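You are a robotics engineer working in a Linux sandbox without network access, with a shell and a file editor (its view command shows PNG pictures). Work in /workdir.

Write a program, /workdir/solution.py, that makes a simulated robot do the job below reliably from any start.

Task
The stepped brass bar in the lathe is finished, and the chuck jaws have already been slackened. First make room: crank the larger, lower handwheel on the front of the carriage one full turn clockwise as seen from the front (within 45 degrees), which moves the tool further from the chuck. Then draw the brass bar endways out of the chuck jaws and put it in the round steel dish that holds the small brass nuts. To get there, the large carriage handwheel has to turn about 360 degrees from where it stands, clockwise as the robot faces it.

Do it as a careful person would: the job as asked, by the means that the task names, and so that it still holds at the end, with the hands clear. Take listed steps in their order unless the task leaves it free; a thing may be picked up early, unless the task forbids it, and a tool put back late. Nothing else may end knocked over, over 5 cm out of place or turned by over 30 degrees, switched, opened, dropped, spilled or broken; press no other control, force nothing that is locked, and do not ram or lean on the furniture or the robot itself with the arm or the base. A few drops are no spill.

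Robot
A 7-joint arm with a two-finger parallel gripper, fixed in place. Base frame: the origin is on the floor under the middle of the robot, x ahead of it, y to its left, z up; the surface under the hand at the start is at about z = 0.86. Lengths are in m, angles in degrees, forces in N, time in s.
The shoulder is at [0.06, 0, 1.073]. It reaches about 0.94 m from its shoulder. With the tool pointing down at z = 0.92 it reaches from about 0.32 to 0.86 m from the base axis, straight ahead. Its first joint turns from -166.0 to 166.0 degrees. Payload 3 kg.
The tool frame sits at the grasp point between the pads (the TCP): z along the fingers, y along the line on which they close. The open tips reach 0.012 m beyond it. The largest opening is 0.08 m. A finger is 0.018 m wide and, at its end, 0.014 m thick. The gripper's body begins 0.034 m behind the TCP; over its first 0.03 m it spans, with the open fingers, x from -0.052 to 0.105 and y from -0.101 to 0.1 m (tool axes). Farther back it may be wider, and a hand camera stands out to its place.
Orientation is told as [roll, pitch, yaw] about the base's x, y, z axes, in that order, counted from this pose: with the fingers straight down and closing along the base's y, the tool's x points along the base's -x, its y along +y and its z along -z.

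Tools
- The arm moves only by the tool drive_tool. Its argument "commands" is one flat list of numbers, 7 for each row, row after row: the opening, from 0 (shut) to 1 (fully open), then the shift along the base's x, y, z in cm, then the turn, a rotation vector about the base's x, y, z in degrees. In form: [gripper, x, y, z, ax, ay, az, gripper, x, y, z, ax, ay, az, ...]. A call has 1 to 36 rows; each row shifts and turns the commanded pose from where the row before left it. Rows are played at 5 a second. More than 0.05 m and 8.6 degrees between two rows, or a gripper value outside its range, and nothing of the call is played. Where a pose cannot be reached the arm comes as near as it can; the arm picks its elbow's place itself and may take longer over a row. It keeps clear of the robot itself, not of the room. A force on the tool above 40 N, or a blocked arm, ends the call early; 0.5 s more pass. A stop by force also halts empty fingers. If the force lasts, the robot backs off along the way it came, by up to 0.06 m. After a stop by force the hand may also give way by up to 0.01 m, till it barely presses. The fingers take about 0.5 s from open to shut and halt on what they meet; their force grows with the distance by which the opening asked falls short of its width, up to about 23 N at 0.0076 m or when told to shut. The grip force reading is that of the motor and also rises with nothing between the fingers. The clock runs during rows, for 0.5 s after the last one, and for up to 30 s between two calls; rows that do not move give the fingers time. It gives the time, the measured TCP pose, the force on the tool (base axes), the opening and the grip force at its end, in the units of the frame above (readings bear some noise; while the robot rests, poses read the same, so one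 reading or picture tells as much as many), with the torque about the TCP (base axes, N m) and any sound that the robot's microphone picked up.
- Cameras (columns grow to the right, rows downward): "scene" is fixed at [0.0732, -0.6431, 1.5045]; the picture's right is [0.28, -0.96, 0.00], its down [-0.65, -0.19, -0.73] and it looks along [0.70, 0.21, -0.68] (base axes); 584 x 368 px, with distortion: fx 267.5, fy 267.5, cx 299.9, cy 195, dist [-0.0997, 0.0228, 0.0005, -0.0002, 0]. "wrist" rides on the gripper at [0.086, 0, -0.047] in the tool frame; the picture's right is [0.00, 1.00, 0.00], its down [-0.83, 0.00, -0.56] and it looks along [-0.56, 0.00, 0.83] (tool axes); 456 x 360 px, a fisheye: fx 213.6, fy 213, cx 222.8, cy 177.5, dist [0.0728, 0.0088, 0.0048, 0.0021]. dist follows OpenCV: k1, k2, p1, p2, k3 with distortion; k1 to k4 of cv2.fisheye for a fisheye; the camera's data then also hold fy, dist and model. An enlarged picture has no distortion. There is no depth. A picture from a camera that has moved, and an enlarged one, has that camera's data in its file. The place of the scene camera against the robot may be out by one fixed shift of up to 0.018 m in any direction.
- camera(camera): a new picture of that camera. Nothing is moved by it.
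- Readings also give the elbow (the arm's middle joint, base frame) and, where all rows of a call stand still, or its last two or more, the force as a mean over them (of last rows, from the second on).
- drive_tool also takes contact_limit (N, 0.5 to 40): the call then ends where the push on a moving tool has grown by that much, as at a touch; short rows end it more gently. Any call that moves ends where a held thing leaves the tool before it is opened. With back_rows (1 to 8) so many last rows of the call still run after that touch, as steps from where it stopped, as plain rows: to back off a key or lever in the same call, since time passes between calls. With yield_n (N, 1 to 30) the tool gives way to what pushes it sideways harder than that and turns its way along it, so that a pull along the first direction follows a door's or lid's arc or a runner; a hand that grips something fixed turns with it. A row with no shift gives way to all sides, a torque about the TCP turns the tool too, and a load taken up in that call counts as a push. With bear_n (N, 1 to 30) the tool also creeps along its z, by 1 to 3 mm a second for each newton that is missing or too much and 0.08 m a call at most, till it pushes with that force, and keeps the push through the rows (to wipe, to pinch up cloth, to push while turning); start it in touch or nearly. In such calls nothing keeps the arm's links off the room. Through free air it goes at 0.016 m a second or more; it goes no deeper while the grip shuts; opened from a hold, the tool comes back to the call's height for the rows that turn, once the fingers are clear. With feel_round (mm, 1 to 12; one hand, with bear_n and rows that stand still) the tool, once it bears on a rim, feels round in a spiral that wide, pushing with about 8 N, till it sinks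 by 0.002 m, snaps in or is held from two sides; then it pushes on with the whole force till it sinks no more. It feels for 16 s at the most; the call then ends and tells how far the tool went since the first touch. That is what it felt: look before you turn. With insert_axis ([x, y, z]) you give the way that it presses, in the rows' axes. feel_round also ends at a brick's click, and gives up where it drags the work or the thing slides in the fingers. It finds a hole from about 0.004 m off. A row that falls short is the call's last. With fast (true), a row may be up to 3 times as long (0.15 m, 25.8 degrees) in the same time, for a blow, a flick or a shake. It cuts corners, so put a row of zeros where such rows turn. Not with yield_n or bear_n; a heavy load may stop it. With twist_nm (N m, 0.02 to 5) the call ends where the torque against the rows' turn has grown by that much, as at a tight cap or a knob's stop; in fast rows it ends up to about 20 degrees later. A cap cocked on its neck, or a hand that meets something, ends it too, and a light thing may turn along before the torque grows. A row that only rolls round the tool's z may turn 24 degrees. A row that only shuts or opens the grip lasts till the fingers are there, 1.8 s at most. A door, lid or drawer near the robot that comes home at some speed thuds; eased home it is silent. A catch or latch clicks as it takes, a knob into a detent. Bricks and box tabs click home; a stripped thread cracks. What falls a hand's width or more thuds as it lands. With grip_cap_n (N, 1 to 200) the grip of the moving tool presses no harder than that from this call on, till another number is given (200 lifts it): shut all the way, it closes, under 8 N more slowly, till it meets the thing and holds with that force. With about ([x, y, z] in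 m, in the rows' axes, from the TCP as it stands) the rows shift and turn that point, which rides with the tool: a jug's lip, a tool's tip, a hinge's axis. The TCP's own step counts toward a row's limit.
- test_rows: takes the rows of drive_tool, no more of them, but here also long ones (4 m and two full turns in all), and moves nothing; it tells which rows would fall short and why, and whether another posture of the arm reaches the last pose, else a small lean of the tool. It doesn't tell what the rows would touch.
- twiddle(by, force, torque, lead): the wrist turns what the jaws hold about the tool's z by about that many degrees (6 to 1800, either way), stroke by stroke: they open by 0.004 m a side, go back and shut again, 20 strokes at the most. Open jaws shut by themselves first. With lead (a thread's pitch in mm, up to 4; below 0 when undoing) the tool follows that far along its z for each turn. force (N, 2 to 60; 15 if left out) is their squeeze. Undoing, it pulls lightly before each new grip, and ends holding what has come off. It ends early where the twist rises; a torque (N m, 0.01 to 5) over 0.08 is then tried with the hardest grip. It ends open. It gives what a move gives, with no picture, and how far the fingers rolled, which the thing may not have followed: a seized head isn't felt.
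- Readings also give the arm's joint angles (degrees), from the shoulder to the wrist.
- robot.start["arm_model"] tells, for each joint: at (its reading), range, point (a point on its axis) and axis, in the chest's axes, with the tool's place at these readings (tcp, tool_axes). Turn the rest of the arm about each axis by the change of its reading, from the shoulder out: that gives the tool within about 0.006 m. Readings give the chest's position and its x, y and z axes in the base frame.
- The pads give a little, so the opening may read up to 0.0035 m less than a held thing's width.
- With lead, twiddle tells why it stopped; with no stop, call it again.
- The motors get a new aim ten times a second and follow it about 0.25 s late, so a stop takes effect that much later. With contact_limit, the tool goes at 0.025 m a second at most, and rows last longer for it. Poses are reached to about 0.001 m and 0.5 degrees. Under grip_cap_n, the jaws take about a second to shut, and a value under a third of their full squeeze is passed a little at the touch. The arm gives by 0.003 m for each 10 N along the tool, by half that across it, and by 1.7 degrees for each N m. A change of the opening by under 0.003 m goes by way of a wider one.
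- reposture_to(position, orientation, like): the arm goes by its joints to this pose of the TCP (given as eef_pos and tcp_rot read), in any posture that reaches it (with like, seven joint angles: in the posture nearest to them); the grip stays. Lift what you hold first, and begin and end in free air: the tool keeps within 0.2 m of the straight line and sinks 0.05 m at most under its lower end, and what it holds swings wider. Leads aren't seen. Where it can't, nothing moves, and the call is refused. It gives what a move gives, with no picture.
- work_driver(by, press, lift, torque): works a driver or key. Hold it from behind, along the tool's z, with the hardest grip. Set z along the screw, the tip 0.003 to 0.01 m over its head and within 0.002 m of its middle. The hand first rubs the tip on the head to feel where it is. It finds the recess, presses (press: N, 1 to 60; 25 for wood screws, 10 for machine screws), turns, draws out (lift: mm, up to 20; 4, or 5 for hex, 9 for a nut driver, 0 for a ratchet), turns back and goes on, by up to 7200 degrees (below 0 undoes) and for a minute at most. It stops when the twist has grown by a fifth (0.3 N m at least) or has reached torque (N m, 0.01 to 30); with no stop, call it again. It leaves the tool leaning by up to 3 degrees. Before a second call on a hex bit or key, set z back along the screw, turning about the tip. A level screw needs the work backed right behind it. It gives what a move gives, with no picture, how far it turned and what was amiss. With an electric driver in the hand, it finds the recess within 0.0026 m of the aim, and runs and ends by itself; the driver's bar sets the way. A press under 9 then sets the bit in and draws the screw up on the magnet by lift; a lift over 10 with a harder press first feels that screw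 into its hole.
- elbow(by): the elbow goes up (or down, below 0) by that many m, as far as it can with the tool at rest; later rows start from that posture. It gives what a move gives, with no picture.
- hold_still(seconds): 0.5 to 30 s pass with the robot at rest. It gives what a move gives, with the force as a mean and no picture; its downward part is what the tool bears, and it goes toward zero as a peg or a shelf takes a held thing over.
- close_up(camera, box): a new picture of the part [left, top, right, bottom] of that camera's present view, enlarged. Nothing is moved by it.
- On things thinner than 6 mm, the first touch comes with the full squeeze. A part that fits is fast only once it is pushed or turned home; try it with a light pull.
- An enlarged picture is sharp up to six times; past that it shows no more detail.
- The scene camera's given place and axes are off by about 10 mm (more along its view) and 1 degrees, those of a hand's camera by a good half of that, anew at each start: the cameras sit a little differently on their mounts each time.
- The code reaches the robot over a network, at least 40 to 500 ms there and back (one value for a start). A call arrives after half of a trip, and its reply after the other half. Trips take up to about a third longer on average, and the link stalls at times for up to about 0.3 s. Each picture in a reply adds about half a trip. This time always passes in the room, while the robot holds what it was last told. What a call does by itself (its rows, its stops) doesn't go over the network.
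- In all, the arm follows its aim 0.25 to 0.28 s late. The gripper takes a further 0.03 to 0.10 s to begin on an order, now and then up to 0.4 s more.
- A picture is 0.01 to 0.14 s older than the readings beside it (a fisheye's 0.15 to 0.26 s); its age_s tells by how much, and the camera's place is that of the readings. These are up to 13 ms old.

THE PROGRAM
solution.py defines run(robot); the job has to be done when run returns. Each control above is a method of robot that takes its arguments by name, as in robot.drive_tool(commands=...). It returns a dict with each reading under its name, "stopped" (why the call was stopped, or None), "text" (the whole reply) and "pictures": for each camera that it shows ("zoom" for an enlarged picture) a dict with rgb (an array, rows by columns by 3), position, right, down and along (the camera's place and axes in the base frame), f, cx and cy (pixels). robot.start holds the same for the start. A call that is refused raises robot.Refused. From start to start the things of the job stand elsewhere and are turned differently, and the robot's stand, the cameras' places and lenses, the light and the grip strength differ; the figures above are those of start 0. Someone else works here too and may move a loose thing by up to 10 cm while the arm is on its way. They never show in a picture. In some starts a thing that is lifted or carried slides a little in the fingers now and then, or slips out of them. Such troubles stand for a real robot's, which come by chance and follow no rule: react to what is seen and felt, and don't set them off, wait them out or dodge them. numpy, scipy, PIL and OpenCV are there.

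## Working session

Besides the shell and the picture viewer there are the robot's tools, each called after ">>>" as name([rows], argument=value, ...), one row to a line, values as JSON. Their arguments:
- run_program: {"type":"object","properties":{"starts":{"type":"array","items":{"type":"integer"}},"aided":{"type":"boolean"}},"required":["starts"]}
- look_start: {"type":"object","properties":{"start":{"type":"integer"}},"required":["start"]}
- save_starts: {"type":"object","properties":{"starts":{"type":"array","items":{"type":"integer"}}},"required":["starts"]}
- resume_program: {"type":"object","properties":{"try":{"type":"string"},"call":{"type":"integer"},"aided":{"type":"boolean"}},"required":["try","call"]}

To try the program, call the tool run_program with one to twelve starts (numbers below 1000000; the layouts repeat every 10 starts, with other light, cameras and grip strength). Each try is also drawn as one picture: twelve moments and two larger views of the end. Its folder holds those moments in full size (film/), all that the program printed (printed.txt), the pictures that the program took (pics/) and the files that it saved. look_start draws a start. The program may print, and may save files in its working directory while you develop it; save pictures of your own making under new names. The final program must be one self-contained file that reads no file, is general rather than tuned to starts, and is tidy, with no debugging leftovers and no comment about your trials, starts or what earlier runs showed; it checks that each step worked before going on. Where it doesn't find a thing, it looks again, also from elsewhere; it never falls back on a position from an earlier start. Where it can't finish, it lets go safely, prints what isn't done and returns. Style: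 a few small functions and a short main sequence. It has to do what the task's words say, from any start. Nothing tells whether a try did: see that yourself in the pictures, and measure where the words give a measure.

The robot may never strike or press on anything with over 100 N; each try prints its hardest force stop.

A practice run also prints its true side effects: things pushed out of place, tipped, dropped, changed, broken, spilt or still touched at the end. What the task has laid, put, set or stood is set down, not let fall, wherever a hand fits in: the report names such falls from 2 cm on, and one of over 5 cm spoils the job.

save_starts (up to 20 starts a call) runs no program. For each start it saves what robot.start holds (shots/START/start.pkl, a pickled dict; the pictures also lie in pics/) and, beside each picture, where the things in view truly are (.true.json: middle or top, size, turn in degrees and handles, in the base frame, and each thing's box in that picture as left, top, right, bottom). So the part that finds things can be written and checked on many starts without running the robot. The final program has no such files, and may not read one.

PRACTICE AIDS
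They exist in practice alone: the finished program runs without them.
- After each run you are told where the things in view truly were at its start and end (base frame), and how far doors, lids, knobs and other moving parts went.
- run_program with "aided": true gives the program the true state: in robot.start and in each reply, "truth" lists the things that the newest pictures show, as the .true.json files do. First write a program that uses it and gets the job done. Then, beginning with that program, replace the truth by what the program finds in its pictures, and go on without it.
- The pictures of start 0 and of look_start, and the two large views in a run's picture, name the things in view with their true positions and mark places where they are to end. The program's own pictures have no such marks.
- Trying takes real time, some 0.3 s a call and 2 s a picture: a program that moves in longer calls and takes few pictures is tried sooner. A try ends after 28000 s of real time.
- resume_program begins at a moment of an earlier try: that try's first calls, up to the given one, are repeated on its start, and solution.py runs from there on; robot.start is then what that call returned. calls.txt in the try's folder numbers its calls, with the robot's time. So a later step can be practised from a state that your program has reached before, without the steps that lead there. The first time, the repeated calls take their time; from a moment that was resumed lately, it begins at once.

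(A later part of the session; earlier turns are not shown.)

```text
truly, at the end (base frame, m): large carriage handwheel middle [0.616, -0.309, 0.92], turned to 2249.7 degrees (shut 0.0, open 360.0); stepped brass bar middle [0.441, 0.028, 0.878], turned 162.0 degrees; steel parts dish middle [0.448, 0.032, 0.881], turned -24.0 degrees; spare union nut middle [0.435, 0.054, 0.878], turned 22.0 degrees; spare union nut middle [0.465, 0.051, 0.878], turned -1.0 degrees; speed dial middle [0.623, 0.142, 0.987], turned to 40.0 degrees (shut -120.0, open 120.0); spare union nut middle [0.423, 0.026, 0.878], turned 45.0 degrees; direction switch middle [0.622, 0.065, 0.985], turned to 45.0 degrees (shut -45.0, open 45.0); spare union nut middle [0.472, 0.021, 0.878], turned -24.0 degrees; spare union nut middle [0.446, 0.006, 0.878], turned 68.0 degrees; green start button middle [0.624, 0.148, 0.932], slid to -0.0 (shut 0.0, open 0.005); red stop button middle [0.623, 0.068, 0.932], slid to -0.0 (shut 0.0, open 0.005); red isolator switch middle [0.54, 0.344, 0.93], turned to 90.0 degrees (shut 0.0, open 90.0); black rubber mat middle [0.766, 0.101, 1.127], turned -90.0 degrees; belt door middle [0.764, 0.241, 1.015], turned to 0.0 degrees (shut 0.0, open 88.0); chuck jaw middle [0.738, -0.075, 1.045], slid to 0.0008 (shut -0.001, open 0.009)
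truly, parts that move: large carriage handwheel turns from 0 (shut) to 360 (open) degrees: 1890 at the start, 1889.5 to 2249.7 on the way, 2249.7 at the end; direction switch turns from -45 (shut) to 45 (open) degrees: 45 at the start, 45 to 45 on the way, 45 at the end; speed dial turns from -120 (shut) to 120 (open) degrees: 40 at the start, 40 to 40 on the way, 40 at the end; chuck jaw slides from -1 (shut) to 9 (open) mm: 0.8 at the start, 0.8 to 0.8 on the way, 0.8 at the end; lathe chuck turns from 0 (shut) to 360 (open) degrees: -0 at the start, -0 to -0 on the way, -0 at the end; red stop button slides from 0 (shut) to 5 (open) mm: -0 at the start, -0 to -0 on the way, -0 at the end; green start button slides from 0 (shut) to 5 (open) mm: -0 at the start, -0 to -0 on the way, -0 at the end; tool post lever turns from 0 (shut) to 90 (open) degrees: 0 at the start, 0 to 0 on the way, 0 at the end

start 31904: the program ran to its end; ended at 161 s after 120 calls; force stops 0; side effects: none; picture: runs/060_start31904/film.png
truly, at the start (base frame, m): large carriage handwheel middle [0.569, 0.302, 0.92], turned to 1890.0 degrees (shut 0.0, open 360.0); stepped brass bar middle [0.521, 0.553, 1.051], turned 45.0 degrees; steel parts dish middle [0.243, 0.255, 0.881], turned -143.0 degrees; tool post lever middle [0.603, 0.349, 1.101], turned to 0.0 degrees (shut 0.0, open 90.0); cross slide handwheel middle [0.555, 0.268, 0.998], turned to 0.0 degrees (shut 0.0, open 360.0); small top slide handwheel middle [0.711, 0.273, 1.033], turned to 0.0 degrees (shut 0.0, open 360.0); top slide middle [0.633, 0.352, 1.038], slid to -0.0 (shut -0.008, open 0.03); swarf-covered tool holder middle [0.599, 0.406, 1.073], turned -45.0 degrees; feed lever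 middle [0.633, 0.243, 0.93], turned to 0.0 degrees (shut 0.0, open 50.0); cross slide middle [0.648, 0.357, 1.004], slid to 0.0 (shut -0.02, open 0.012); tailstock clamp lever middle [0.808, 0.193, 1.043], turned to 0.0 degrees (shut 0.0, open 60.0); tailstock quill middle [0.761, 0.314, 1.052], slid to 0.0 (shut 0.0, open 0.036); lathe carriage middle [0.675, 0.37, 0.967], slid to 0.105 (shut -0.024, open 0.13); tailstock middle [0.84, 0.239, 1.002], slid to -0.04 (shut -0.04, open 0.14); tailstock handwheel middle [0.894, 0.181, 1.054], turned to 0.0 degrees (shut 0.0, open 360.0)
truly, at the end (base frame, m): large carriage handwheel middle [0.584, 0.288, 0.92], turned to 2251.3 degrees (shut 0.0, open 360.0); stepped brass bar middle [0.24, 0.246, 0.878], turned 149.0 degrees; steel parts dish middle [0.243, 0.255, 0.881], turned -143.0 degrees; spare union nut middle [0.221, 0.27, 0.878], turned -51.0 degrees; spare union nut middle [0.25, 0.28, 0.878], turned -74.0 degrees; spare union nut middle [0.221, 0.239, 0.878], turned -143.0 degrees; spare union nut middle [0.269, 0.256, 0.878], turned -97.0 degrees; spare union nut middle [0.251, 0.229, 0.878], turned -119.0 degrees; direction switch middle [0.323, 0.557, 0.985], turned to 45.0 degrees (shut -45.0, open 45.0); red stop button middle [0.321, 0.559, 0.932], slid to -0.0 (shut 0.0, open 0.005); speed dial middle [0.269, 0.611, 0.987], turned to 40.0 degrees (shut -120.0, open 120.0); green start button middle [0.266, 0.616, 0.932], slid to -0.0 (shut 0.0, open 0.005); chuck jaw middle [0.504, 0.539, 1.045], slid to 0.0008 (shut -0.001, open 0.009); cross slide handwheel middle [0.57, 0.253, 0.998], turned to 0.2 degrees (shut 0.0, open 360.0); lathe chuck middle [0.493, 0.581, 1.052], turned to 0.0 degrees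 (shut 0.0, open 360.0); red isolator switch middle [0.068, 0.696, 0.93], turned to 90.0 degrees (shut 0.0, open 90.0)
truly, parts that move: large carriage handwheel turns from 0 (shut) to 360 (open) degrees: 1890 at the start, 1889.5 to 2251.3 on the way, 2251.3 at the end; tool post lever turns from 0 (shut) to 90 (open) degrees: 0 at the start, 0 to 0 on the way, 0 at the end; cross slide handwheel turns from 0 (shut) to 360 (open) degrees: 0 at the start, 0 to 0.2 on the way, 0.2 at the end; small top slide handwheel turns from 0 (shut) to 360 (open) degrees: 0 at the start, 0 to 0 on the way, -0 at the end; top slide slides from -8 (shut) to 30 (open) mm: -0 at the start, -0 to -0 on the way, -0 at the end; feed lever turns from 0 (shut) to 50 (open) degrees: 0 at the start, 0 to 0.1 on the way, 0.1 at the end; cross slide slides from -20 (shut) to 12 (open) mm: 0 at the start, 0 to 0 on the way, 0 at the end; tailstock clamp lever turns from 0 (shut) to 60 (open) degrees: 0 at the start, 0 to 0 on the way, 0 at the end

start 226115: the program ran to its end; ended at 191 s after 120 calls; force stops 0; side effects: none; picture: runs/060_start226115/film.png
truly, at the start (base frame, m): large carriage handwheel middle [0.569, 0.302, 0.92], turned to 1890.0 degrees (shut 0.0, open 360.0); stepped brass bar middle [0.521, 0.554, 1.051], turned 45.0 degrees; steel parts dish middle [0.193, 0.404, 0.881], turned -135.0 degrees; tool post lever middle [0.603, 0.349, 1.101], turned to 0.0 degrees (shut 0.0, open 90.0); cross slide handwheel middle [0.555, 0.268, 0.998], turned to 0.0 degrees (shut 0.0, open 360.0); swarf-covered tool holder middle [0.599, 0.406, 1.073], turned -45.0 degrees; top slide middle [0.633, 0.353, 1.038], slid to -0.0 (shut -0.008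, open 0.03); cross slide middle [0.648, 0.357, 1.004], slid to 0.0 (shut -0.02, open 0.012); small top slide handwheel middle [0.711, 0.274, 1.033], turned to 0.0 degrees (shut 0.0, open 360.0); feed lever middle [0.633, 0.243, 0.93], turned to 0.0 degrees (shut 0.0, open 50.0); chuck jaw middle [0.503, 0.54, 1.045], slid to 0.0008 (shut -0.001, open 0.009); chuck jaw middle [0.523, 0.559, 1.075], slid to 0.0008 (shut -0.001, open 0.009); lathe carriage middle [0.675, 0.37, 0.967], slid to 0.105 (shut -0.024, open 0.13); tailstock quill middle [0.761, 0.314, 1.052], slid to 0.0 (shut 0.0, open 0.036); lathe chuck middle [0.493, 0.581, 1.052], turned to -0.0 degrees (shut 0.0, open 360.0); direction switch middle [0.323, 0.557, 0.985], turned to 45.0 degrees (shut -45.0, open 45.0)
truly, at the end (base frame, m): large carriage handwheel middle [0.584, 0.288, 0.92], turned to 2253.1 degrees (shut 0.0, open 360.0); stepped brass bar middle [0.192, 0.399, 0.878], turned 156.0 degrees; steel parts dish middle [0.193, 0.404, 0.881], turned -135.0 degrees; spare union nut middle [0.17, 0.416, 0.878], turned -43.0 degrees; spare union nut middle [0.197, 0.43, 0.878], turned -66.0 degrees; spare union nut middle [0.174, 0.386, 0.878], turned -135.0 degrees; spare union nut middle [0.219, 0.408, 0.878], turned -89.0 degrees; speed dial middle [0.269, 0.612, 0.987], turned to 40.0 degrees (shut -120.0, open 120.0); spare union nut middle [0.205, 0.381, 0.878], turned -112.0 degrees; direction switch middle [0.323, 0.557, 0.985], turned to 45.0 degrees (shut -45.0, open 45.0); green start button middle [0.265, 0.617, 0.932], slid to -0.0 (shut 0.0, open 0.005); red stop button middle [0.321, 0.559, 0.932], slid to -0.0 (shut 0.0, open 0.005); red isolator switch middle [0.068,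 0.696, 0.93], turned to 90.0 degrees (shut 0.0, open 90.0); black rubber mat middle [0.399, 0.684, 1.127], turned -45.0 degrees; belt door middle [0.299, 0.782, 1.015], turned to 0.0 degrees (shut 0.0, open 88.0); lathe chuck middle [0.493, 0.581, 1.052], turned to -0.0 degrees (shut 0.0, open 360.0)
truly, parts that move: large carriage handwheel turns from 0 (shut) to 360 (open) degrees: 1890 at the start, 1888.6 to 2253.1 on the way, 2253.1 at the end; tool post lever turns from 0 (shut) to 90 (open) degrees: 0 at the start, 0 to 0 on the way, 0 at the end; cross slide handwheel turns from 0 (shut) to 360 (open) degrees: 0 at the start, 0 to 0.2 on the way, 0.2 at the end; top slide slides from -8 (shut) to 30 (open) mm: -0 at the start, -0 to -0 on the way, -0 at the end; cross slide slides from -20 (shut) to 12 (open) mm: 0 at the start, 0 to 0 on the way, 0 at the end; small top slide handwheel turns from 0 (shut) to 360 (open) degrees: 0 at the start, 0 to 0 on the way, 0 at the end; feed lever turns from 0 (shut) to 50 (open) degrees: 0 at the start, 0 to 0.1 on the way, 0.1 at the end; chuck jaw slides from -1 (shut) to 9 (open) mm: 0.8 at the start, 0.8 to 0.8 on the way, 0.8 at the end

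start 9036: the program ran to its end; ended at 183 s after 117 calls; force stops 0; side effects: none; picture: runs/060_start9036/film.png
truly, at the start (base frame, m): large carriage handwheel middle [0.666, -0.289, 0.92], turned to 1890.0 degrees (shut 0.0, open 360.0); stepped brass bar middle [0.81, -0.077, 1.051], turned 0.0 degrees; steel parts dish middle [0.385, 0.002, 0.881], turned -20.0 degrees; speed dial middle [0.673, 0.142, 0.987], turned to 40.0 degrees (shut -120.0, open 120.0); direction switch middle [0.672, 0.065, 0.985], turned to 45.0 degrees (shut -45.0, open 45.0); black rubber mat middle [0.816, 0.101, 1.127], turned -90.0 degrees; green start button middle [0.674, 0.148, 0.932], slid to -0.0 (shut 0.0, open 0.005); red stop button middle [0.673, 0.068, 0.932], slid to -0.0 (shut 0.0, open 0.005); red isolator switch middle [0.59, 0.344, 0.93], turned to 90.0 degrees (shut 0.0, open 90.0); spare union nut middle [0.401, 0.023, 0.878], turned 3.0 degrees; spare union nut middle [0.37, 0.023, 0.878], turned 26.0 degrees; spare union nut middle [0.409, -0.007, 0.878], turned -20.0 degrees; belt door middle [0.814, 0.241, 1.015], turned to 0.0 degrees (shut 0.0, open 88.0); spare union nut middle [0.36, -0.005, 0.878], turned 49.0 degrees; spare union nut middle [0.384, -0.024, 0.878], turned 72.0 degrees; lathe chuck middle [0.809, -0.038, 1.052], turned to -0.0 degrees (shut 0.0, open 360.0)
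truly, at the end (base frame, m): large carriage handwheel middle [0.666, -0.309, 0.92], turned to 2252.2 degrees (shut 0.0, open 360.0); stepped brass bar middle [0.39, 0.002, 0.878], turned 100.0 degrees; steel parts dish middle [0.385, 0.002, 0.881], turned -20.0 degrees; spare union nut middle [0.37, 0.023, 0.878], turned 26.0 degrees; spare union nut middle [0.401, 0.023, 0.878], turned 3.0 degrees; spare union nut middle [0.36, -0.005, 0.878], turned 49.0 degrees; spare union nut middle [0.409, -0.007, 0.878], turned -20.0 degrees; spare union nut middle [0.384, -0.024, 0.878], turned 72.0 degrees; direction switch middle [0.672, 0.065, 0.985], turned to 45.0 degrees (shut -45.0, open 45.0); speed dial middle [0.673, 0.142, 0.987], turned to 40.0 degrees (shut -120.0, open 120.0); red stop button middle [0.673, 0.068, 0.932], slid to -0.0 (shut 0.0, open 0.005); green start button middle [0.674, 0.148, 0.932], slid to -0.0 (shut 0.0, open 0.005); red isolator switch middle [0.59, 0.344, 0.93], turned to 90.0 degrees (shut 0.0, open 90.0); black rubber mat middle [0.816, 0.101, 1.127], turned -90.0 degrees; chuck jaw middle [0.788, -0.075, 1.045], slid to 0.0008 (shut -0.001, open 0.009); lathe chuck middle [0.809, -0.038, 1.052], turned to 0.0 degrees (shut 0.0, open 360.0)
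truly, parts that move: large carriage handwheel turns from 0 (shut) to 360 (open) degrees: 1890 at the start, 1890 to 2252.2 on the way, 2252.2 at the end; speed dial turns from -120 (shut) to 120 (open) degrees: 40 at the start, 40 to 40 on the way, 40 at the end; direction switch turns from -45 (shut) to 45 (open) degrees: 45 at the start, 45 to 45 on the way, 45 at the end; green start button slides from 0 (shut) to 5 (open) mm: -0 at the start, -0 to -0 on the way, -0 at the end; red stop button slides from 0 (shut) to 5 (open) mm: -0 at the start, -0 to -0 on the way, -0 at the end; red isolator switch turns from 0 (shut) to 90 (open) degrees: 90 at the start, 90 to 90 on the way, 90 at the end; belt door turns from 0 (shut) to 88 (open) degrees: 0 at the start, 0 to 0 on the way, 0 at the end; lathe chuck turns from 0 (shut) to 360 (open) degrees: -0 at the start, -0 to -0 on the way, 0 at the end

start 845127: the program ran to its end; ended at 190 s after 117 calls; force stops 0; side effects: none; picture: runs/060_start845127/film.png
truly, at the start (base frame, m): large carriage handwheel middle [0.676, 0.196, 0.92], turned to 1890.0 degrees (shut 0.0, open 360.0); stepped brass bar middle [0.627, 0.447, 1.051], turned 45.0 degrees; steel parts dish middle [0.215, 0.412, 0.881], turned -165.0 degrees; direction switch middle [0.429, 0.451, 0.985], turned to 45.0 degrees (shut -45.0, open 45.0); chuck jaw middle [0.61, 0.433, 1.045], slid to 0.0008 (shut -0.001, open 0.009); black rubber mat middle [0.506, 0.578, 1.127], turned -45.0 degrees; chuck jaw middle [0.629, 0.453, 1.075], slid to 0.0008 (shut -0.001, open 0.009); lathe chuck middle [0.599, 0.475, 1.052], turned to -0.0 degrees (shut 0.0, open 360.0); speed dial middle [0.375, 0.505, 0.987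], turned to 40.0 degrees (shut -120.0, open 120.0); red stop button middle [0.427, 0.453, 0.932], slid to -0.0 (shut 0.0, open 0.005); tool post lever middle [0.709, 0.242, 1.101], turned to 0.0 degrees (shut 0.0, open 90.0); swarf-covered tool holder middle [0.705, 0.3, 1.073], turned -45.0 degrees; green start button middle [0.372, 0.51, 0.932], slid to -0.0 (shut 0.0, open 0.005); cross slide handwheel middle [0.662, 0.161, 0.998], turned to 0.0 degrees (shut 0.0, open 360.0); top slide middle [0.739, 0.246, 1.038], slid to -0.0 (shut -0.008, open 0.03); spare union nut middle [0.239, 0.403, 0.878], turned -119.0 degrees
truly, at the end (base frame, m): large carriage handwheel middle [0.69, 0.182, 0.92], turned to 2251.7 degrees (shut 0.0, open 360.0); stepped brass bar middle [0.217, 0.416, 0.878], turned 155.0 degrees; steel parts dish middle [0.215, 0.412, 0.881], turned -165.0 degrees; red isolator switch middle [0.174, 0.59, 0.93], turned to 90.0 degrees (shut 0.0, open 90.0); spare union nut middle [0.2, 0.433, 0.878], turned -73.0 degrees; spare union nut middle [0.19, 0.405, 0.878], turned -165.0 degrees; spare union nut middle [0.231, 0.432, 0.878], turned -96.0 degrees; spare union nut middle [0.214, 0.386, 0.878], turned -142.0 degrees; spare union nut middle [0.239, 0.403, 0.878], turned -119.0 degrees; speed dial middle [0.375, 0.505, 0.987], turned to 40.0 degrees (shut -120.0, open 120.0); green start button middle [0.372, 0.51, 0.932], slid to -0.0 (shut 0.0, open 0.005); chuck key middle [0.084, 0.663, 0.866], turned 137.0 degrees; direction switch middle [0.429, 0.451, 0.985], turned to 45.0 degrees (shut -45.0, open 45.0); red stop button middle [0.427, 0.453, 0.932], slid to -0.0 (shut 0.0, open 0.005); belt door middle [0.405, 0.676, 1.015], turned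 to 0.0 degrees (shut 0.0, open 88.0); clean spare tool holder middle [0.033, 0.725, 0.897], turned -35.0 degrees
truly, parts that move: large carriage handwheel turns from 0 (shut) to 360 (open) degrees: 1890 at the start, 1888.1 to 2251.7 on the way, 2251.7 at the end; direction switch turns from -45 (shut) to 45 (open) degrees: 45 at the start, 45 to 45 on the way, 45 at the end; chuck jaw slides from -1 (shut) to 9 (open) mm: 0.8 at the start, 0.8 to 0.8 on the way, 0.8 at the end; lathe chuck turns from 0 (shut) to 360 (open) degrees: -0 at the start, -0 to -0 on the way, 0 at the end; speed dial turns from -120 (shut) to 120 (open) degrees: 40 at the start, 40 to 40 on the way, 40 at the end; red stop button slides from 0 (shut) to 5 (open) mm: -0 at the start, -0 to -0 on the way, -0 at the end; tool post lever turns from 0 (shut) to 90 (open) degrees: 0 at the start, 0 to 0 on the way, 0 at the end; green start button slides from 0 (shut) to 5 (open) mm: -0 at the start, -0 to -0 on the way, -0 at the end

start 56238: the program ran to its end; ended at 204 s after 144 calls; force stops 0; side effects: none; picture: runs/060_start56238/film.png
truly, at the start (base frame, m): large carriage handwheel middle [0.428, 0.514, 0.92], turned to 1890.0 degrees (shut 0.0, open 360.0); steel parts dish middle [0.15, 0.481, 0.881], turned 69.0 degrees; tailstock clamp lever middle [0.667, 0.405, 1.043], turned to 0.0 degrees (shut 0.0, open 60.0); small top slide handwheel middle [0.569, 0.486, 1.033], turned to 0.0 degrees (shut 0.0, open 360.0); tailstock handwheel middle [0.752, 0.393, 1.054], turned to 0.0 degrees (shut 0.0, open 360.0); tool post lever middle [0.461, 0.561, 1.101], turned to 0.0 degrees (shut 0.0, open 90.0); cross slide handwheel middle [0.414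, 0.48, 0.998], turned to 0.0 degrees (shut 0.0, open 360.0); tailstock quill middle [0.62, 0.526, 1.052], slid to 0.0 (shut 0.0, open 0.036); tailstock middle [0.698, 0.451, 1.002], slid to -0.04 (shut -0.04, open 0.14)
truly, at the end (base frame, m): large carriage handwheel middle [0.442, 0.5, 0.92], turned to 2250.2 degrees (shut 0.0, open 360.0); stepped brass bar middle [0.149, 0.476, 0.878], turned 72.0 degrees; steel parts dish middle [0.15, 0.481, 0.881], turned 69.0 degrees; spare union nut middle [0.13, 0.497, 0.878], turned 92.0 degrees; spare union nut middle [0.159, 0.505, 0.878], turned 69.0 degrees; spare union nut middle [0.128, 0.466, 0.878], turned 115.0 degrees; spare union nut middle [0.176, 0.48, 0.878], turned 161.0 degrees; spare union nut middle [0.157, 0.456, 0.878], turned 138.0 degrees; direction switch middle [0.182, 0.769, 0.985], turned to 45.0 degrees (shut -45.0, open 45.0); red stop button middle [0.18, 0.771, 0.932], slid to -0.0 (shut 0.0, open 0.005); speed dial middle [0.128, 0.824, 0.987], turned to 40.0 degrees (shut -120.0, open 120.0); chuck jaw middle [0.362, 0.752, 1.045], slid to 0.0008 (shut -0.001, open 0.009); cross slide handwheel middle [0.428, 0.466, 0.998], turned to 0.2 degrees (shut 0.0, open 360.0); lathe chuck middle [0.351, 0.793, 1.052], turned to -0.0 degrees (shut 0.0, open 360.0); swarf-covered tool holder middle [0.472, 0.604, 1.073], turned -45.0 degrees; tool post lever middle [0.475, 0.547, 1.101], turned to 0.0 degrees (shut 0.0, open 90.0)
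truly, parts that move: large carriage handwheel turns from 0 (shut) to 360 (open) degrees: 1890 at the start, 1890 to 2250.2 on the way, 2250.2 at the end; tailstock clamp lever turns from 0 (shut) to 60 (open) degrees: 0 at the start, 0 to 0 on the way, 0 at the end; small top slide handwheel turns from 0 (shut) to 360 (open) degrees: 0 at the start, 0 to 0 on the way, 0 at the end; tailstock handwheel turns from 0 (shut) to 360 (open) degrees: 0 at the start, 0 to 0 on the way, 0 at the end; tool post lever turns from 0 (shut) to 90 (open) degrees: 0 at the start, 0 to 0 on the way, 0 at the end; cross slide handwheel turns from 0 (shut) to 360 (open) degrees: 0 at the start, 0 to 0.2 on the way, 0.2 at the end; tailstock quill slides from 0 (shut) to 36 (open) mm: 0 at the start, 0 to 0 on the way, 0 at the end; tailstock slides from -40 (shut) to 140 (open) mm: -40 at the start, -40 to -40 on the way, -40 at the end

start 402349: the program ran to its end; ended at 184 s after 117 calls; force stops 0; side effects: none; picture: runs/060_start402349/film.png
truly, at the start (base frame, m): large carriage handwheel middle [0.373, -0.64, 0.92], turned to 1890.0 degrees (shut 0.0, open 360.0); steel parts dish middle [0.519, -0.173, 0.881], turned 12.0 degrees; cross slide handwheel middle [0.338, -0.626, 0.998], turned to 0.0 degrees (shut 0.0, open 360.0); tool post lever middle [0.419, -0.673, 1.101], turned to 0.0 degrees (shut 0.0, open 90.0); swarf-covered tool holder middle [0.476, -0.67, 1.073], turned -135.0 degrees; top slide middle [0.423, -0.703, 1.038], slid to -0.0 (shut -0.008, open 0.03); chuck jaw middle [0.61, -0.574, 1.045], slid to 0.0008 (shut -0.001, open 0.009); cross slide middle [0.428, -0.719, 1.004], slid to 0.0 (shut -0.02, open 0.012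); direction switch middle [0.628, -0.394, 0.985], turned to 45.0 degrees (shut -45.0, open 45.0); chuck jaw middle [0.63, -0.594, 1.075], slid to 0.0008 (shut -0.001, open 0.009); feed lever middle [0.313, -0.704, 0.93], turned to 0.0 degrees (shut 0.0, open 50.0); small top slide handwheel middle [0.344, -0.782, 1.033], turned to 0.0 degrees (shut 0.0, open 360.0); lathe chuck middle [0.652, -0.564, 1.052], turned to -0.0 degrees (shut 0.0, open 360.0)
truly, at the end (base frame, m): large carriage handwheel middle [0.359, -0.654, 0.92], turned to 2251.0 degrees (shut 0.0, open 360.0); stepped brass bar middle [0.511, -0.178, 0.878], turned 119.0 degrees; steel parts dish middle [0.519, -0.173, 0.881], turned 12.0 degrees; spare union nut middle [0.522, -0.147, 0.878], turned 35.0 degrees; spare union nut middle [0.544, -0.167, 0.878], turned 12.0 degrees; spare union nut middle [0.532, -0.195, 0.878], turned 104.0 degrees; spare union nut middle [0.495, -0.162, 0.878], turned 58.0 degrees; spare union nut middle [0.502, -0.192, 0.878], turned 81.0 degrees; red isolator switch middle [0.767, -0.139, 0.93], turned to 90.0 degrees (shut 0.0, open 90.0); speed dial middle [0.682, -0.34, 0.987], turned to 40.0 degrees (shut -120.0, open 120.0); green start button middle [0.687, -0.336, 0.932], slid to -0.0 (shut 0.0, open 0.005); direction switch middle [0.628, -0.394, 0.985], turned to 45.0 degrees (shut -45.0, open 45.0); red stop button middle [0.63, -0.392, 0.932], slid to -0.0 (shut 0.0, open 0.005); chuck key middle [0.84, -0.049, 0.866], turned 47.0 degrees; belt door middle [0.852, -0.37, 1.015], turned to 0.0 degrees (shut 0.0, open 88.0); clean spare tool holder middle [0.901, 0.003, 0.897], turned -125.0 degrees
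truly, parts that move: large carriage handwheel turns from 0 (shut) to 360 (open) degrees: 1890 at the start, 1889.8 to 2251 on the way, 2251 at the end; cross slide handwheel turns from 0 (shut) to 360 (open) degrees: 0 at the start, 0 to 0.2 on the way, 0.2 at the end; tool post lever turns from 0 (shut) to 90 (open) degrees: 0 at the start, 0 to 0 on the way, 0 at the end; top slide slides from -8 (shut) to 30 (open) mm: -0 at the start, -0 to -0 on the way, -0 at the end; chuck jaw slides from -1 (shut) to 9 (open) mm: 0.8 at the start, 0.8 to 0.8 on the way, 0.8 at the end; cross slide slides from -20 (shut) to 12 (open) mm: 0 at the start, 0 to 0 on the way, 0 at the end; direction switch turns from -45 (shut) to 45 (open) degrees: 45 at the start, 45 to 45 on the way, 45 at the end; feed lever turns from 0 (shut) to 50 (open) degrees: 0 at the start, 0 to 0.1 on the way, 0.1 at the end

start 11115: the program ran to its end; ended at 166 s after 117 calls; force stops 0; side effects: none; picture: runs/060_start11115/film.png
truly, at the start (base frame, m): large carriage handwheel middle [0.569, 0.302, 0.92], turned to 1890.0 degrees (shut 0.0, open 360.0); stepped brass bar middle [0.521, 0.553, 1.051], turned 45.0 degrees; steel parts dish middle [0.193, 0.404, 0.881], turned -136.0 degrees; tool post lever middle [0.603, 0.349, 1.101], turned to 0.0 degrees (shut 0.0, open 90.0); chuck jaw middle [0.504, 0.539, 1.045], slid to 0.0008 (shut -0.001, open 0.009); chuck jaw middle [0.523, 0.559, 1.075], slid to 0.0008 (shut -0.001, open 0.009); swarf-covered tool holder middle [0.599, 0.406, 1.073], turned -45.0 degrees; direction switch middle [0.323, 0.557, 0.985], turned to 45.0 degrees (shut -45.0, open 45.0); lathe chuck middle [0.493, 0.581, 1.052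], turned to -0.0 degrees (shut 0.0, open 360.0); cross slide handwheel middle [0.555, 0.268, 0.998], turned to 0.0 degrees (shut 0.0, open 360.0); black rubber mat middle [0.4, 0.684, 1.127], turned -45.0 degrees; top slide middle [0.633, 0.352, 1.038], slid to -0.0 (shut -0.008, open 0.03); speed dial middle [0.269, 0.611, 0.987], turned to 40.0 degrees (shut -120.0, open 120.0); red stop button middle [0.321, 0.559, 0.932], slid to -0.0 (shut 0.0, open 0.005); spare union nut middle [0.219, 0.408, 0.878], turned -90.0 degrees; spare union nut middle [0.205, 0.381, 0.878], turned -113.0 degrees
truly, at the end (base frame, m): large carriage handwheel middle [0.584, 0.288, 0.92], turned to 2249.9 degrees (shut 0.0, open 360.0); stepped brass bar middle [0.195, 0.396, 0.878], turned 156.0 degrees; steel parts dish middle [0.193, 0.404, 0.881], turned -136.0 degrees; spare union nut middle [0.17, 0.415, 0.878], turned -44.0 degrees; spare union nut middle [0.197, 0.429, 0.878], turned -67.0 degrees; spare union nut middle [0.174, 0.386, 0.878], turned -136.0 degrees; spare union nut middle [0.219, 0.408, 0.878], turned -90.0 degrees; spare union nut middle [0.205, 0.381, 0.878], turned -113.0 degrees; speed dial middle [0.269, 0.611, 0.987], turned to 40.0 degrees (shut -120.0, open 120.0); direction switch middle [0.323, 0.557, 0.985], turned to 45.0 degrees (shut -45.0, open 45.0); green start button middle [0.266, 0.616, 0.932], slid to -0.0 (shut 0.0, open 0.005); red stop button middle [0.321, 0.559, 0.932], slid to -0.0 (shut 0.0, open 0.005); red isolator switch middle [0.068, 0.696, 0.93], turned to 90.0 degrees (shut 0.0, open 90.0); black rubber mat middle [0.4, 0.684, 1.127], turned -45.0 degrees; belt door middle [0.299, 0.782, 1.015], turned to 0.0 degrees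 (shut 0.0, open 88.0); lathe chuck middle [0.493, 0.581, 1.052], turned to -0.0 degrees (shut 0.0, open 360.0)
truly, parts that move: large carriage handwheel turns from 0 (shut) to 360 (open) degrees: 1890 at the start, 1887.1 to 2249.9 on the way, 2249.9 at the end; tool post lever turns from 0 (shut) to 90 (open) degrees: 0 at the start, 0 to 0 on the way, 0 at the end; chuck jaw slides from -1 (shut) to 9 (open) mm: 0.8 at the start, 0.8 to 0.8 on the way, 0.8 at the end; direction switch turns from -45 (shut) to 45 (open) degrees: 45 at the start, 45 to 45 on the way, 45 at the end; lathe chuck turns from 0 (shut) to 360 (open) degrees: -0 at the start, -0 to -0 on the way, -0 at the end; cross slide handwheel turns from 0 (shut) to 360 (open) degrees: 0 at the start, 0 to 0.2 on the way, 0.2 at the end; top slide slides from -8 (shut) to 30 (open) mm: -0 at the start, -0 to -0 on the way, -0 at the end; speed dial turns from -120 (shut) to 120 (open) degrees: 40 at the start, 40 to 40 on the way, 40 at the end

start 765432: the program ran to its end; ended at 191 s after 117 calls; force stops 0; side effects: none; picture: runs/060_start765432/film.png
truly, at the start (base frame, m): large carriage handwheel middle [0.64, 0.231, 0.92], turned to 1890.0 degrees (shut 0.0, open 360.0); stepped brass bar middle [0.592, 0.483, 1.051], turned 45.0 degrees; steel parts dish middle [0.296, 0.218, 0.881], turned -35.0 degrees; tool post lever middle [0.673, 0.278, 1.101], turned to 0.0 degrees (shut 0.0, open 90.0); cross slide handwheel middle [0.626, 0.197, 0.998], turned to 0.0 degrees (shut 0.0, open 360.0); swarf-covered tool holder middle [0.67, 0.335, 1.073], turned -45.0 degrees; top slide middle [0.703, 0.282, 1.038], slid to -0.0 (shut -0.008, open 0.03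); chuck jaw middle [0.574, 0.469, 1.045], slid to 0.0008 (shut -0.001, open 0.009); chuck jaw middle [0.594, 0.488, 1.075], slid to 0.0008 (shut -0.001, open 0.009); direction switch middle [0.394, 0.486, 0.985], turned to 45.0 degrees (shut -45.0, open 45.0); spare union nut middle [0.317, 0.203, 0.878], turned -35.0 degrees; spare union nut middle [0.316, 0.233, 0.878], turned -12.0 degrees; lathe chuck middle [0.564, 0.511, 1.052], turned to -0.0 degrees (shut 0.0, open 360.0); spare union nut middle [0.288, 0.193, 0.878], turned 57.0 degrees; spare union nut middle [0.287, 0.242, 0.878], turned 11.0 degrees; cross slide middle [0.719, 0.286, 1.004], slid to 0.0 (shut -0.02, open 0.012)
truly, at the end (base frame, m): large carriage handwheel middle [0.654, 0.217, 0.92], turned to 2252.9 degrees (shut 0.0, open 360.0); stepped brass bar middle [0.3, 0.212, 0.878], turned -167.0 degrees; steel parts dish middle [0.296, 0.218, 0.881], turned -35.0 degrees; spare union nut middle [0.287, 0.242, 0.878], turned 11.0 degrees; spare union nut middle [0.27, 0.217, 0.878], turned 34.0 degrees; spare union nut middle [0.316, 0.233, 0.878], turned -12.0 degrees; spare union nut middle [0.288, 0.193, 0.878], turned 57.0 degrees; spare union nut middle [0.317, 0.203, 0.878], turned -35.0 degrees; direction switch middle [0.394, 0.486, 0.985], turned to 45.0 degrees (shut -45.0, open 45.0); speed dial middle [0.34, 0.541, 0.987], turned to 40.0 degrees (shut -120.0, open 120.0); red stop button middle [0.392, 0.488, 0.932], slid to -0.0 (shut 0.0, open 0.005); green start button middle [0.336, 0.546, 0.932], slid to -0.0 (shut 0.0, open 0.005); red isolator switch middle [0.139, 0.625, 0.93], turned to 90.0 degrees (shut 0.0, open 90.0); chuck jaw middle [0.574, 0.469, 1.045],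 slid to 0.0008 (shut -0.001, open 0.009); lathe chuck middle [0.564, 0.511, 1.052], turned to -0.0 degrees (shut 0.0, open 360.0); black rubber mat middle [0.47, 0.613, 1.127], turned -45.0 degrees
truly, parts that move: large carriage handwheel turns from 0 (shut) to 360 (open) degrees: 1890 at the start, 1890 to 2252.9 on the way, 2252.9 at the end; tool post lever turns from 0 (shut) to 90 (open) degrees: 0 at the start, 0 to 0 on the way, 0 at the end; cross slide handwheel turns from 0 (shut) to 360 (open) degrees: 0 at the start, 0 to 0.2 on the way, 0.2 at the end; top slide slides from -8 (shut) to 30 (open) mm: -0 at the start, -0 to -0 on the way, -0 at the end; chuck jaw slides from -1 (shut) to 9 (open) mm: 0.8 at the start, 0.8 to 0.8 on the way, 0.8 at the end; direction switch turns from -45 (shut) to 45 (open) degrees: 45 at the start, 45 to 45 on the way, 45 at the end; lathe chuck turns from 0 (shut) to 360 (open) degrees: -0 at the start, -0 to -0 on the way, -0 at the end; cross slide slides from -20 (shut) to 12 (open) mm: 0 at the start, 0 to 0 on the way, 0 at the end
```

View /workdir/runs/059_start520073/film.png

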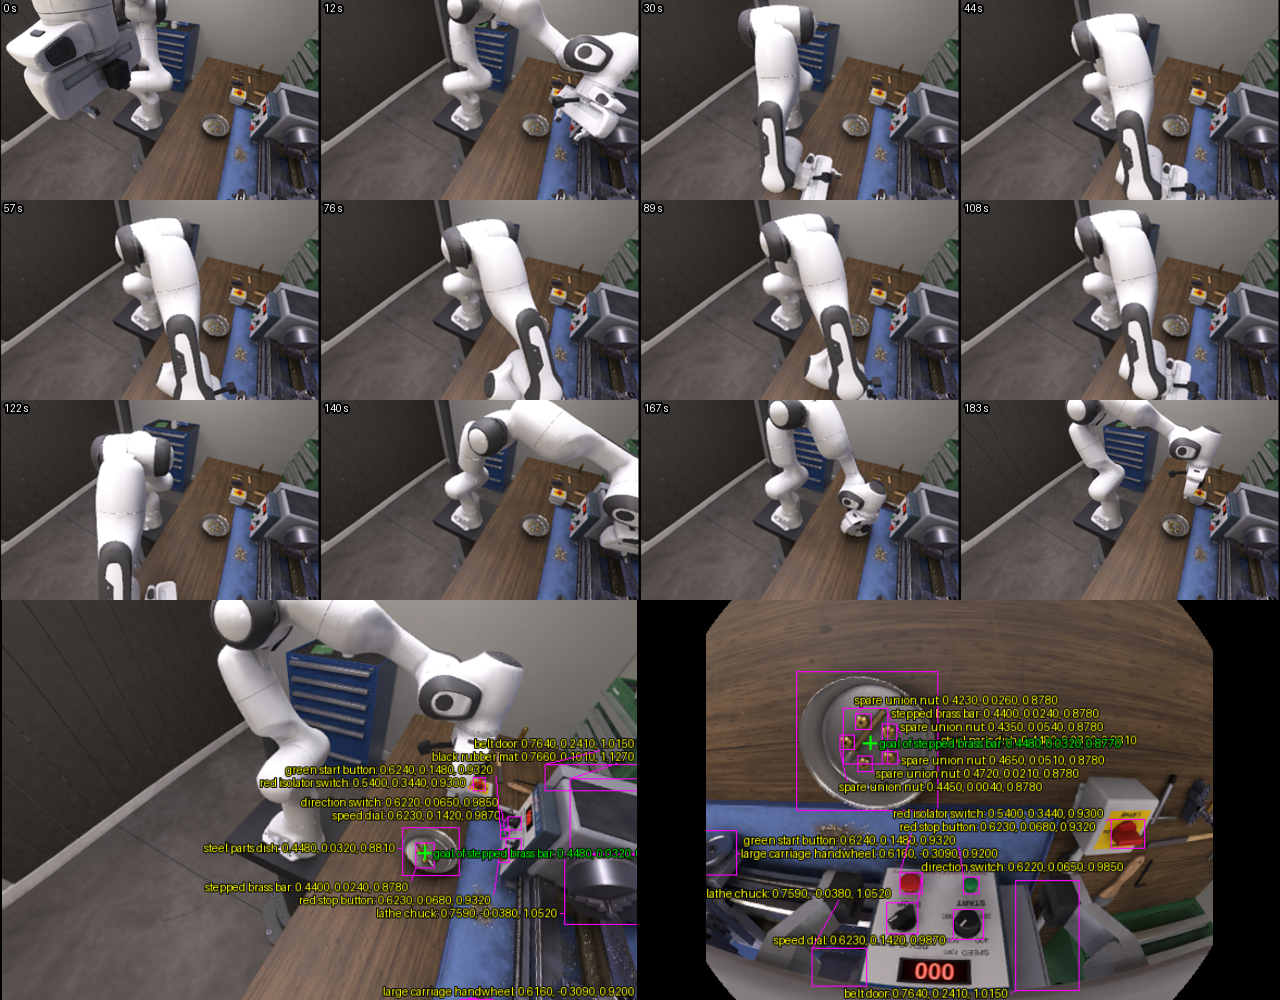

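```bash
cd /workdir && for s in 5591 56238 9036; do echo $s; awk '{printf "%s", ($4=="drive_tool"?"d":$4=="hold_still"?"h":$4=="close_up"?"Z":$4=="camera"?"C":$4=="reposture_to"?" R":$4=="test_rows"?"T":"?")}' runs/060_start$s/calls.txt; echo; done; for d in runs/059_* runs/060_*; do echo -n "${d#*start}: "; awk '{printf "%s", ($4=="drive_tool"?"d":$4=="hold_still"?"h":$4=="close_up"?"Z":$4=="camera"?"C":$4=="reposture_to"?" R":$4=="test_rows"?"T":"?")}' $d/calls.txt | awk '{print $NF}'; cat $d/printed.txt; done; cmp solution.py dev/main.py && cmp solution.py runs/060_start9036/solution.py && echo same; python -m pyflakes solution.py 2>/dev/null; grep -n "open(\|print\|truth" solution.py
```

```text
5591
ddhCdhZdhZdhZdhZd RdhZdhZdddddddddddddddddddddddddddddddddhZdhZdddddddddddddddddddddddddhZdhZd RddhZdhZddddddddhCdhZTdhZdddddddhCdhZ
56238
ddhCdhZdhZdhZdhZd RdhZdhZdddddddddddddddddddddddddddddddddddddhZdhZdddddddddhZdhZdddddddddddddddddddddhZdhZd RddhZdhZddddddddhCdhZTdhZdddddddhCdhZ
9036
ddhZdhZdhZdhZd RdhZdhZdddddddddddddddddddddddddddddddddddddddddddddddddddddhZdhZd RddhZdhZddddddddhCdhZTdhZdddddddhCdhZ
18289: RddhZdhZddddddddhCdhZTdhZdddddddhCdhZ
2047: RddhZdhZddddddddhCdhZTdhZdddddddhCdhZ
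377776: RddhZdhZddddddddhCdhZTdhZdddddddhCdhZ
41821: RddhZdhZddddddddhCdhZTdhZdddddddhCdhZ
520073: RddhZdhZddddddddhCdhZTdhZdddddddddhCdhZ
61495: RddhZdhZddddddddhCdhZTdhZdddddddhCdhZ
650918: RddhZdhZddddddddhCdhZTdhZdddddddhCdhZ
730: RddhZdhZddddddddhCdhZTdhZdddddddhCdhZ
8804: RddhZdhZddddddddhCdhZTdhZdddddddhCdhZ
99362: RddhZdhZddddddddhCdhZTdhZdddddddhCdhZ
11115: RddhZdhZddddddddhCdhZTdhZdddddddhCdhZ
143210: RddhZdhZddddddddhCdhZTdhZdddddddhCdhZ
226115: RddhZdhZddddddddhCdhZTdhZdddddddhCdhZ
31904: RddhZdhZddddddddhCdhZTdhZdddddddhCdhZ
402349: RddhZdhZddddddddhCdhZTdhZdddddddhCdhZ
5591: RddhZdhZddddddddhCdhZTdhZdddddddhCdhZ
56238: RddhZdhZddddddddhCdhZTdhZdddddddhCdhZ
690033: RddhZdhZddddddddhCdhZTdhZdddddddhCdhZ
765432: RddhZdhZddddddddhCdhZTdhZdddddddhCdhZ
78652: RddhZdhZddddddddhCdhZTdhZdddddddhCdhZ
845127: RddhZdhZddddddddhCdhZTdhZdddddddhCdhZ
9036: RddhZdhZddddddddhCdhZTdhZdddddddhCdhZ
same
716:        print(f"Not done: {'; '.join(to_do)}. Reason: {trouble}.")
```

```bash
cd /workdir && cp solution.py dev/final.py && cat > solution.py <<'E'
def run(robot):
    print(robot.start["text"][:700])
    print("stopped:", robot.start.get("stopped"))
    robot.camera(camera="wrist")
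E
sed -n '54,60p;69,74p' runs/060_start56238/calls.txt; sed -n '50,56p' runs/060_start5591/calls.txt
```

```text
54 77.6 s drive_tool
55 78.6 s drive_tool
56 79.4 s drive_tool
57 81.3 s drive_tool
58 83.4 s drive_tool
59 84.3 s drive_tool
60 86.2 s drive_tool
69 98.2 s drive_tool
70 98.9 s drive_tool
71 100.8 s drive_tool
72 103.0 s drive_tool
73 104.1 s drive_tool
74 106.1 s drive_tool
50 74.1 s drive_tool
51 75.1 s drive_tool
52 76.0 s drive_tool
53 77.6 s drive_tool
54 79.8 s drive_tool
55 80.8 s drive_tool
56 82.6 s drive_tool
```

>>> resume_program(try="060_start56238", call=58)

```text
start 56238: the program ran to its end; ended at 84 s after 1 calls; force stops 0; side effects: carriage wheel is still touched; picture: runs/061_start56238/film.png
truly, at the start (base frame, m): large carriage handwheel middle [0.428, 0.514, 0.92], turned to 1890.0 degrees (shut 0.0, open 360.0); steel parts dish middle [0.15, 0.481, 0.881], turned 69.0 degrees; tailstock clamp lever middle [0.667, 0.405, 1.043], turned to 0.0 degrees (shut 0.0, open 60.0); small top slide handwheel middle [0.569, 0.486, 1.033], turned to 0.0 degrees (shut 0.0, open 360.0); tailstock handwheel middle [0.752, 0.393, 1.054], turned to 0.0 degrees (shut 0.0, open 360.0); tool post lever middle [0.461, 0.561, 1.101], turned to 0.0 degrees (shut 0.0, open 90.0); cross slide handwheel middle [0.414, 0.48, 0.998], turned to 0.0 degrees (shut 0.0, open 360.0); tailstock quill middle [0.62, 0.526, 1.052], slid to 0.0 (shut 0.0, open 0.036); tailstock middle [0.698, 0.451, 1.002], slid to -0.04 (shut -0.04, open 0.14)
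truly, at the end (base frame, m): large carriage handwheel middle [0.437, 0.506, 0.917], turned to 2132.6 degrees (shut 0.0, open 360.0); steel parts dish middle [0.15, 0.481, 0.881], turned 69.0 degrees; cross slide handwheel middle [0.424, 0.47, 0.998], turned to 0.1 degrees (shut 0.0, open 360.0); feed lever middle [0.501, 0.445, 0.93], turned to 0.1 degrees (shut 0.0, open 50.0); cross slide middle [0.516, 0.56, 1.004], slid to 0.0 (shut -0.02, open 0.012); lathe carriage middle [0.543, 0.572, 0.967], slid to 0.1185 (shut -0.024, open 0.13); top slide middle [0.501, 0.555, 1.038], slid to -0.0 (shut -0.008, open 0.03); swarf-covered tool holder middle [0.467, 0.608, 1.073], turned -45.0 degrees; tool post lever middle [0.471, 0.551, 1.101], turned to 0.0 degrees (shut 0.0, open 90.0); small top slide handwheel middle [0.579, 0.476, 1.033], turned to 0.0 degrees (shut 0.0, open 360.0); tailstock quill middle [0.62, 0.526, 1.052], slid to 0.0 (shut 0.0, open 0.036); tailstock clamp lever middle [0.667, 0.405, 1.043], turned to 0.0 degrees (shut 0.0, open 60.0); tailstock middle [0.698, 0.451, 1.002], slid to -0.04 (shut -0.04, open 0.14); lathe chuck middle [0.351, 0.793, 1.052], turned to -0.0 degrees (shut 0.0, open 360.0); red stop button middle [0.18, 0.771, 0.932], slid to -0.0 (shut 0.0, open 0.005); direction switch middle [0.182, 0.769, 0.985], turned to 45.0 degrees (shut -45.0, open 45.0)
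truly, parts that move: large carriage handwheel turns from 0 (shut) to 360 (open) degrees: 1890 at the start, 1890 to 2132.6 on the way, 2132.6 at the end; tailstock clamp lever turns from 0 (shut) to 60 (open) degrees: 0 at the start, 0 to 0 on the way, 0 at the end; small top slide handwheel turns from 0 (shut) to 360 (open) degrees: 0 at the start, 0 to 0 on the way, 0 at the end; tailstock handwheel turns from 0 (shut) to 360 (open) degrees: 0 at the start, 0 to 0 on the way, 0 at the end; tool post lever turns from 0 (shut) to 90 (open) degrees: 0 at the start, 0 to 0 on the way, 0 at the end; cross slide handwheel turns from 0 (shut) to 360 (open) degrees: 0 at the start, 0 to 0.1 on the way, 0.1 at the end; tailstock quill slides from 0 (shut) to 36 (open) mm: 0 at the start, 0 to 0 on the way, 0 at the end; tailstock slides from -40 (shut) to 140 (open) mm: -40 at the start, -40 to -40 on the way, -40 at the end
time: 83.9
eef_pos: [0.3901, 0.496, 0.903]
tcp_rot: [16.8, 63.4, -94.6]
force: [3.7, -3.5, -2.3]
ft_torque: [0.02, -0.01, -0.16]
gripper_width: 0.0186
grasp_force: 4.1
joint angles: [40.9, 17.6, 13.8, 130.4, 161.9, 32.3, -2.1]
elbow: [0.1745, 0.1299, 1.3508]
joints allow a turn about the tool's z of: [130.0, -220.0]
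chest position: [0.0001, -0.0001, 1.0729]
chest axes: [[1.0, 0.0, -0.0001], [0.0, 1.0, 0.0001], [0.0001, -0.0001, 1.0]]
stopped: None
```

>>> resume_program(try="060_start56238", call=72)

```text
start 56238: the program ran to its end; ended at 104 s after 1 calls; force stops 0; side effects: carriage wheel is still touched; picture: runs/062_start56238/film.png
truly, at the start (base frame, m): large carriage handwheel middle [0.428, 0.514, 0.92], turned to 1890.0 degrees (shut 0.0, open 360.0); steel parts dish middle [0.15, 0.481, 0.881], turned 69.0 degrees; tailstock clamp lever middle [0.667, 0.405, 1.043], turned to 0.0 degrees (shut 0.0, open 60.0); small top slide handwheel middle [0.569, 0.486, 1.033], turned to 0.0 degrees (shut 0.0, open 360.0); tailstock handwheel middle [0.752, 0.393, 1.054], turned to 0.0 degrees (shut 0.0, open 360.0); tool post lever middle [0.461, 0.561, 1.101], turned to 0.0 degrees (shut 0.0, open 90.0); cross slide handwheel middle [0.414, 0.48, 0.998], turned to 0.0 degrees (shut 0.0, open 360.0); tailstock quill middle [0.62, 0.526, 1.052], slid to 0.0 (shut 0.0, open 0.036); tailstock middle [0.698, 0.451, 1.002], slid to -0.04 (shut -0.04, open 0.14)
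truly, at the end (base frame, m): large carriage handwheel middle [0.437, 0.505, 0.918], turned to 2154.7 degrees (shut 0.0, open 360.0); stepped brass bar middle [0.379, 0.766, 1.051], turned 45.0 degrees; steel parts dish middle [0.15, 0.481, 0.881], turned 69.0 degrees; cross slide handwheel middle [0.424, 0.469, 0.998], turned to 0.2 degrees (shut 0.0, open 360.0); feed lever middle [0.502, 0.444, 0.93], turned to 0.1 degrees (shut 0.0, open 50.0); cross slide middle [0.517, 0.559, 1.004], slid to 0.0 (shut -0.02, open 0.012); top slide middle [0.502, 0.554, 1.038], slid to 0.0 (shut -0.008, open 0.03); lathe carriage middle [0.544, 0.571, 0.967], slid to 0.1197 (shut -0.024, open 0.13); swarf-covered tool holder middle [0.468, 0.607, 1.073], turned -45.0 degrees; tool post lever middle [0.472, 0.55, 1.101], turned to 0.0 degrees (shut 0.0, open 90.0); small top slide handwheel middle [0.58, 0.475, 1.033], turned to 0.0 degrees (shut 0.0, open 360.0); tailstock quill middle [0.62, 0.526, 1.052], slid to 0.0 (shut 0.0, open 0.036); chuck jaw middle [0.362, 0.752, 1.045], slid to 0.0008 (shut -0.001, open 0.009); chuck jaw middle [0.39, 0.779, 1.036], slid to 0.0008 (shut -0.001, open 0.009); chuck jaw middle [0.382, 0.771, 1.075], slid to 0.0008 (shut -0.001, open 0.009); tailstock clamp lever middle [0.667, 0.405, 1.043], turned to 0.0 degrees (shut 0.0, open 60.0)
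truly, parts that move: large carriage handwheel turns from 0 (shut) to 360 (open) degrees: 1890 at the start, 1890 to 2154.7 on the way, 2154.7 at the end; tailstock clamp lever turns from 0 (shut) to 60 (open) degrees: 0 at the start, 0 to 0 on the way, 0 at the end; small top slide handwheel turns from 0 (shut) to 360 (open) degrees: 0 at the start, 0 to 0 on the way, 0 at the end; tailstock handwheel turns from 0 (shut) to 360 (open) degrees: 0 at the start, 0 to 0 on the way, 0 at the end; tool post lever turns from 0 (shut) to 90 (open) degrees: 0 at the start, 0 to 0 on the way, 0 at the end; cross slide handwheel turns from 0 (shut) to 360 (open) degrees: 0 at the start, 0 to 0.2 on the way, 0.2 at the end; tailstock quill slides from 0 (shut) to 36 (open) mm: 0 at the start, 0 to 0 on the way, 0 at the end; tailstock slides from -40 (shut) to 140 (open) mm: -40 at the start, -40 to -40 on the way, -40 at the end
time: 104.2
eef_pos: [0.3896, 0.5006, 0.9169]
tcp_rot: [9.5, 72.2, -102.7]
force: [4.9, -5.3, -0.8]
ft_torque: [-0.01, 0.03, -0.18]
gripper_width: 0.0187
grasp_force: 5.8
joint angles: [37.7, 16.7, 16.2, 133.8, 162.1, 42.3, 1.6]
elbow: [0.1755, 0.1219, 1.3538]
joints allow a turn about the tool's z of: [130.0, -220.0]
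chest position: [0.0001, -0.0001, 1.0729]
chest axes: [[1.0, 0.0, -0.0001], [0.0, 1.0, 0.0001], [0.0001, -0.0001, 1.0]]
stopped: None
```

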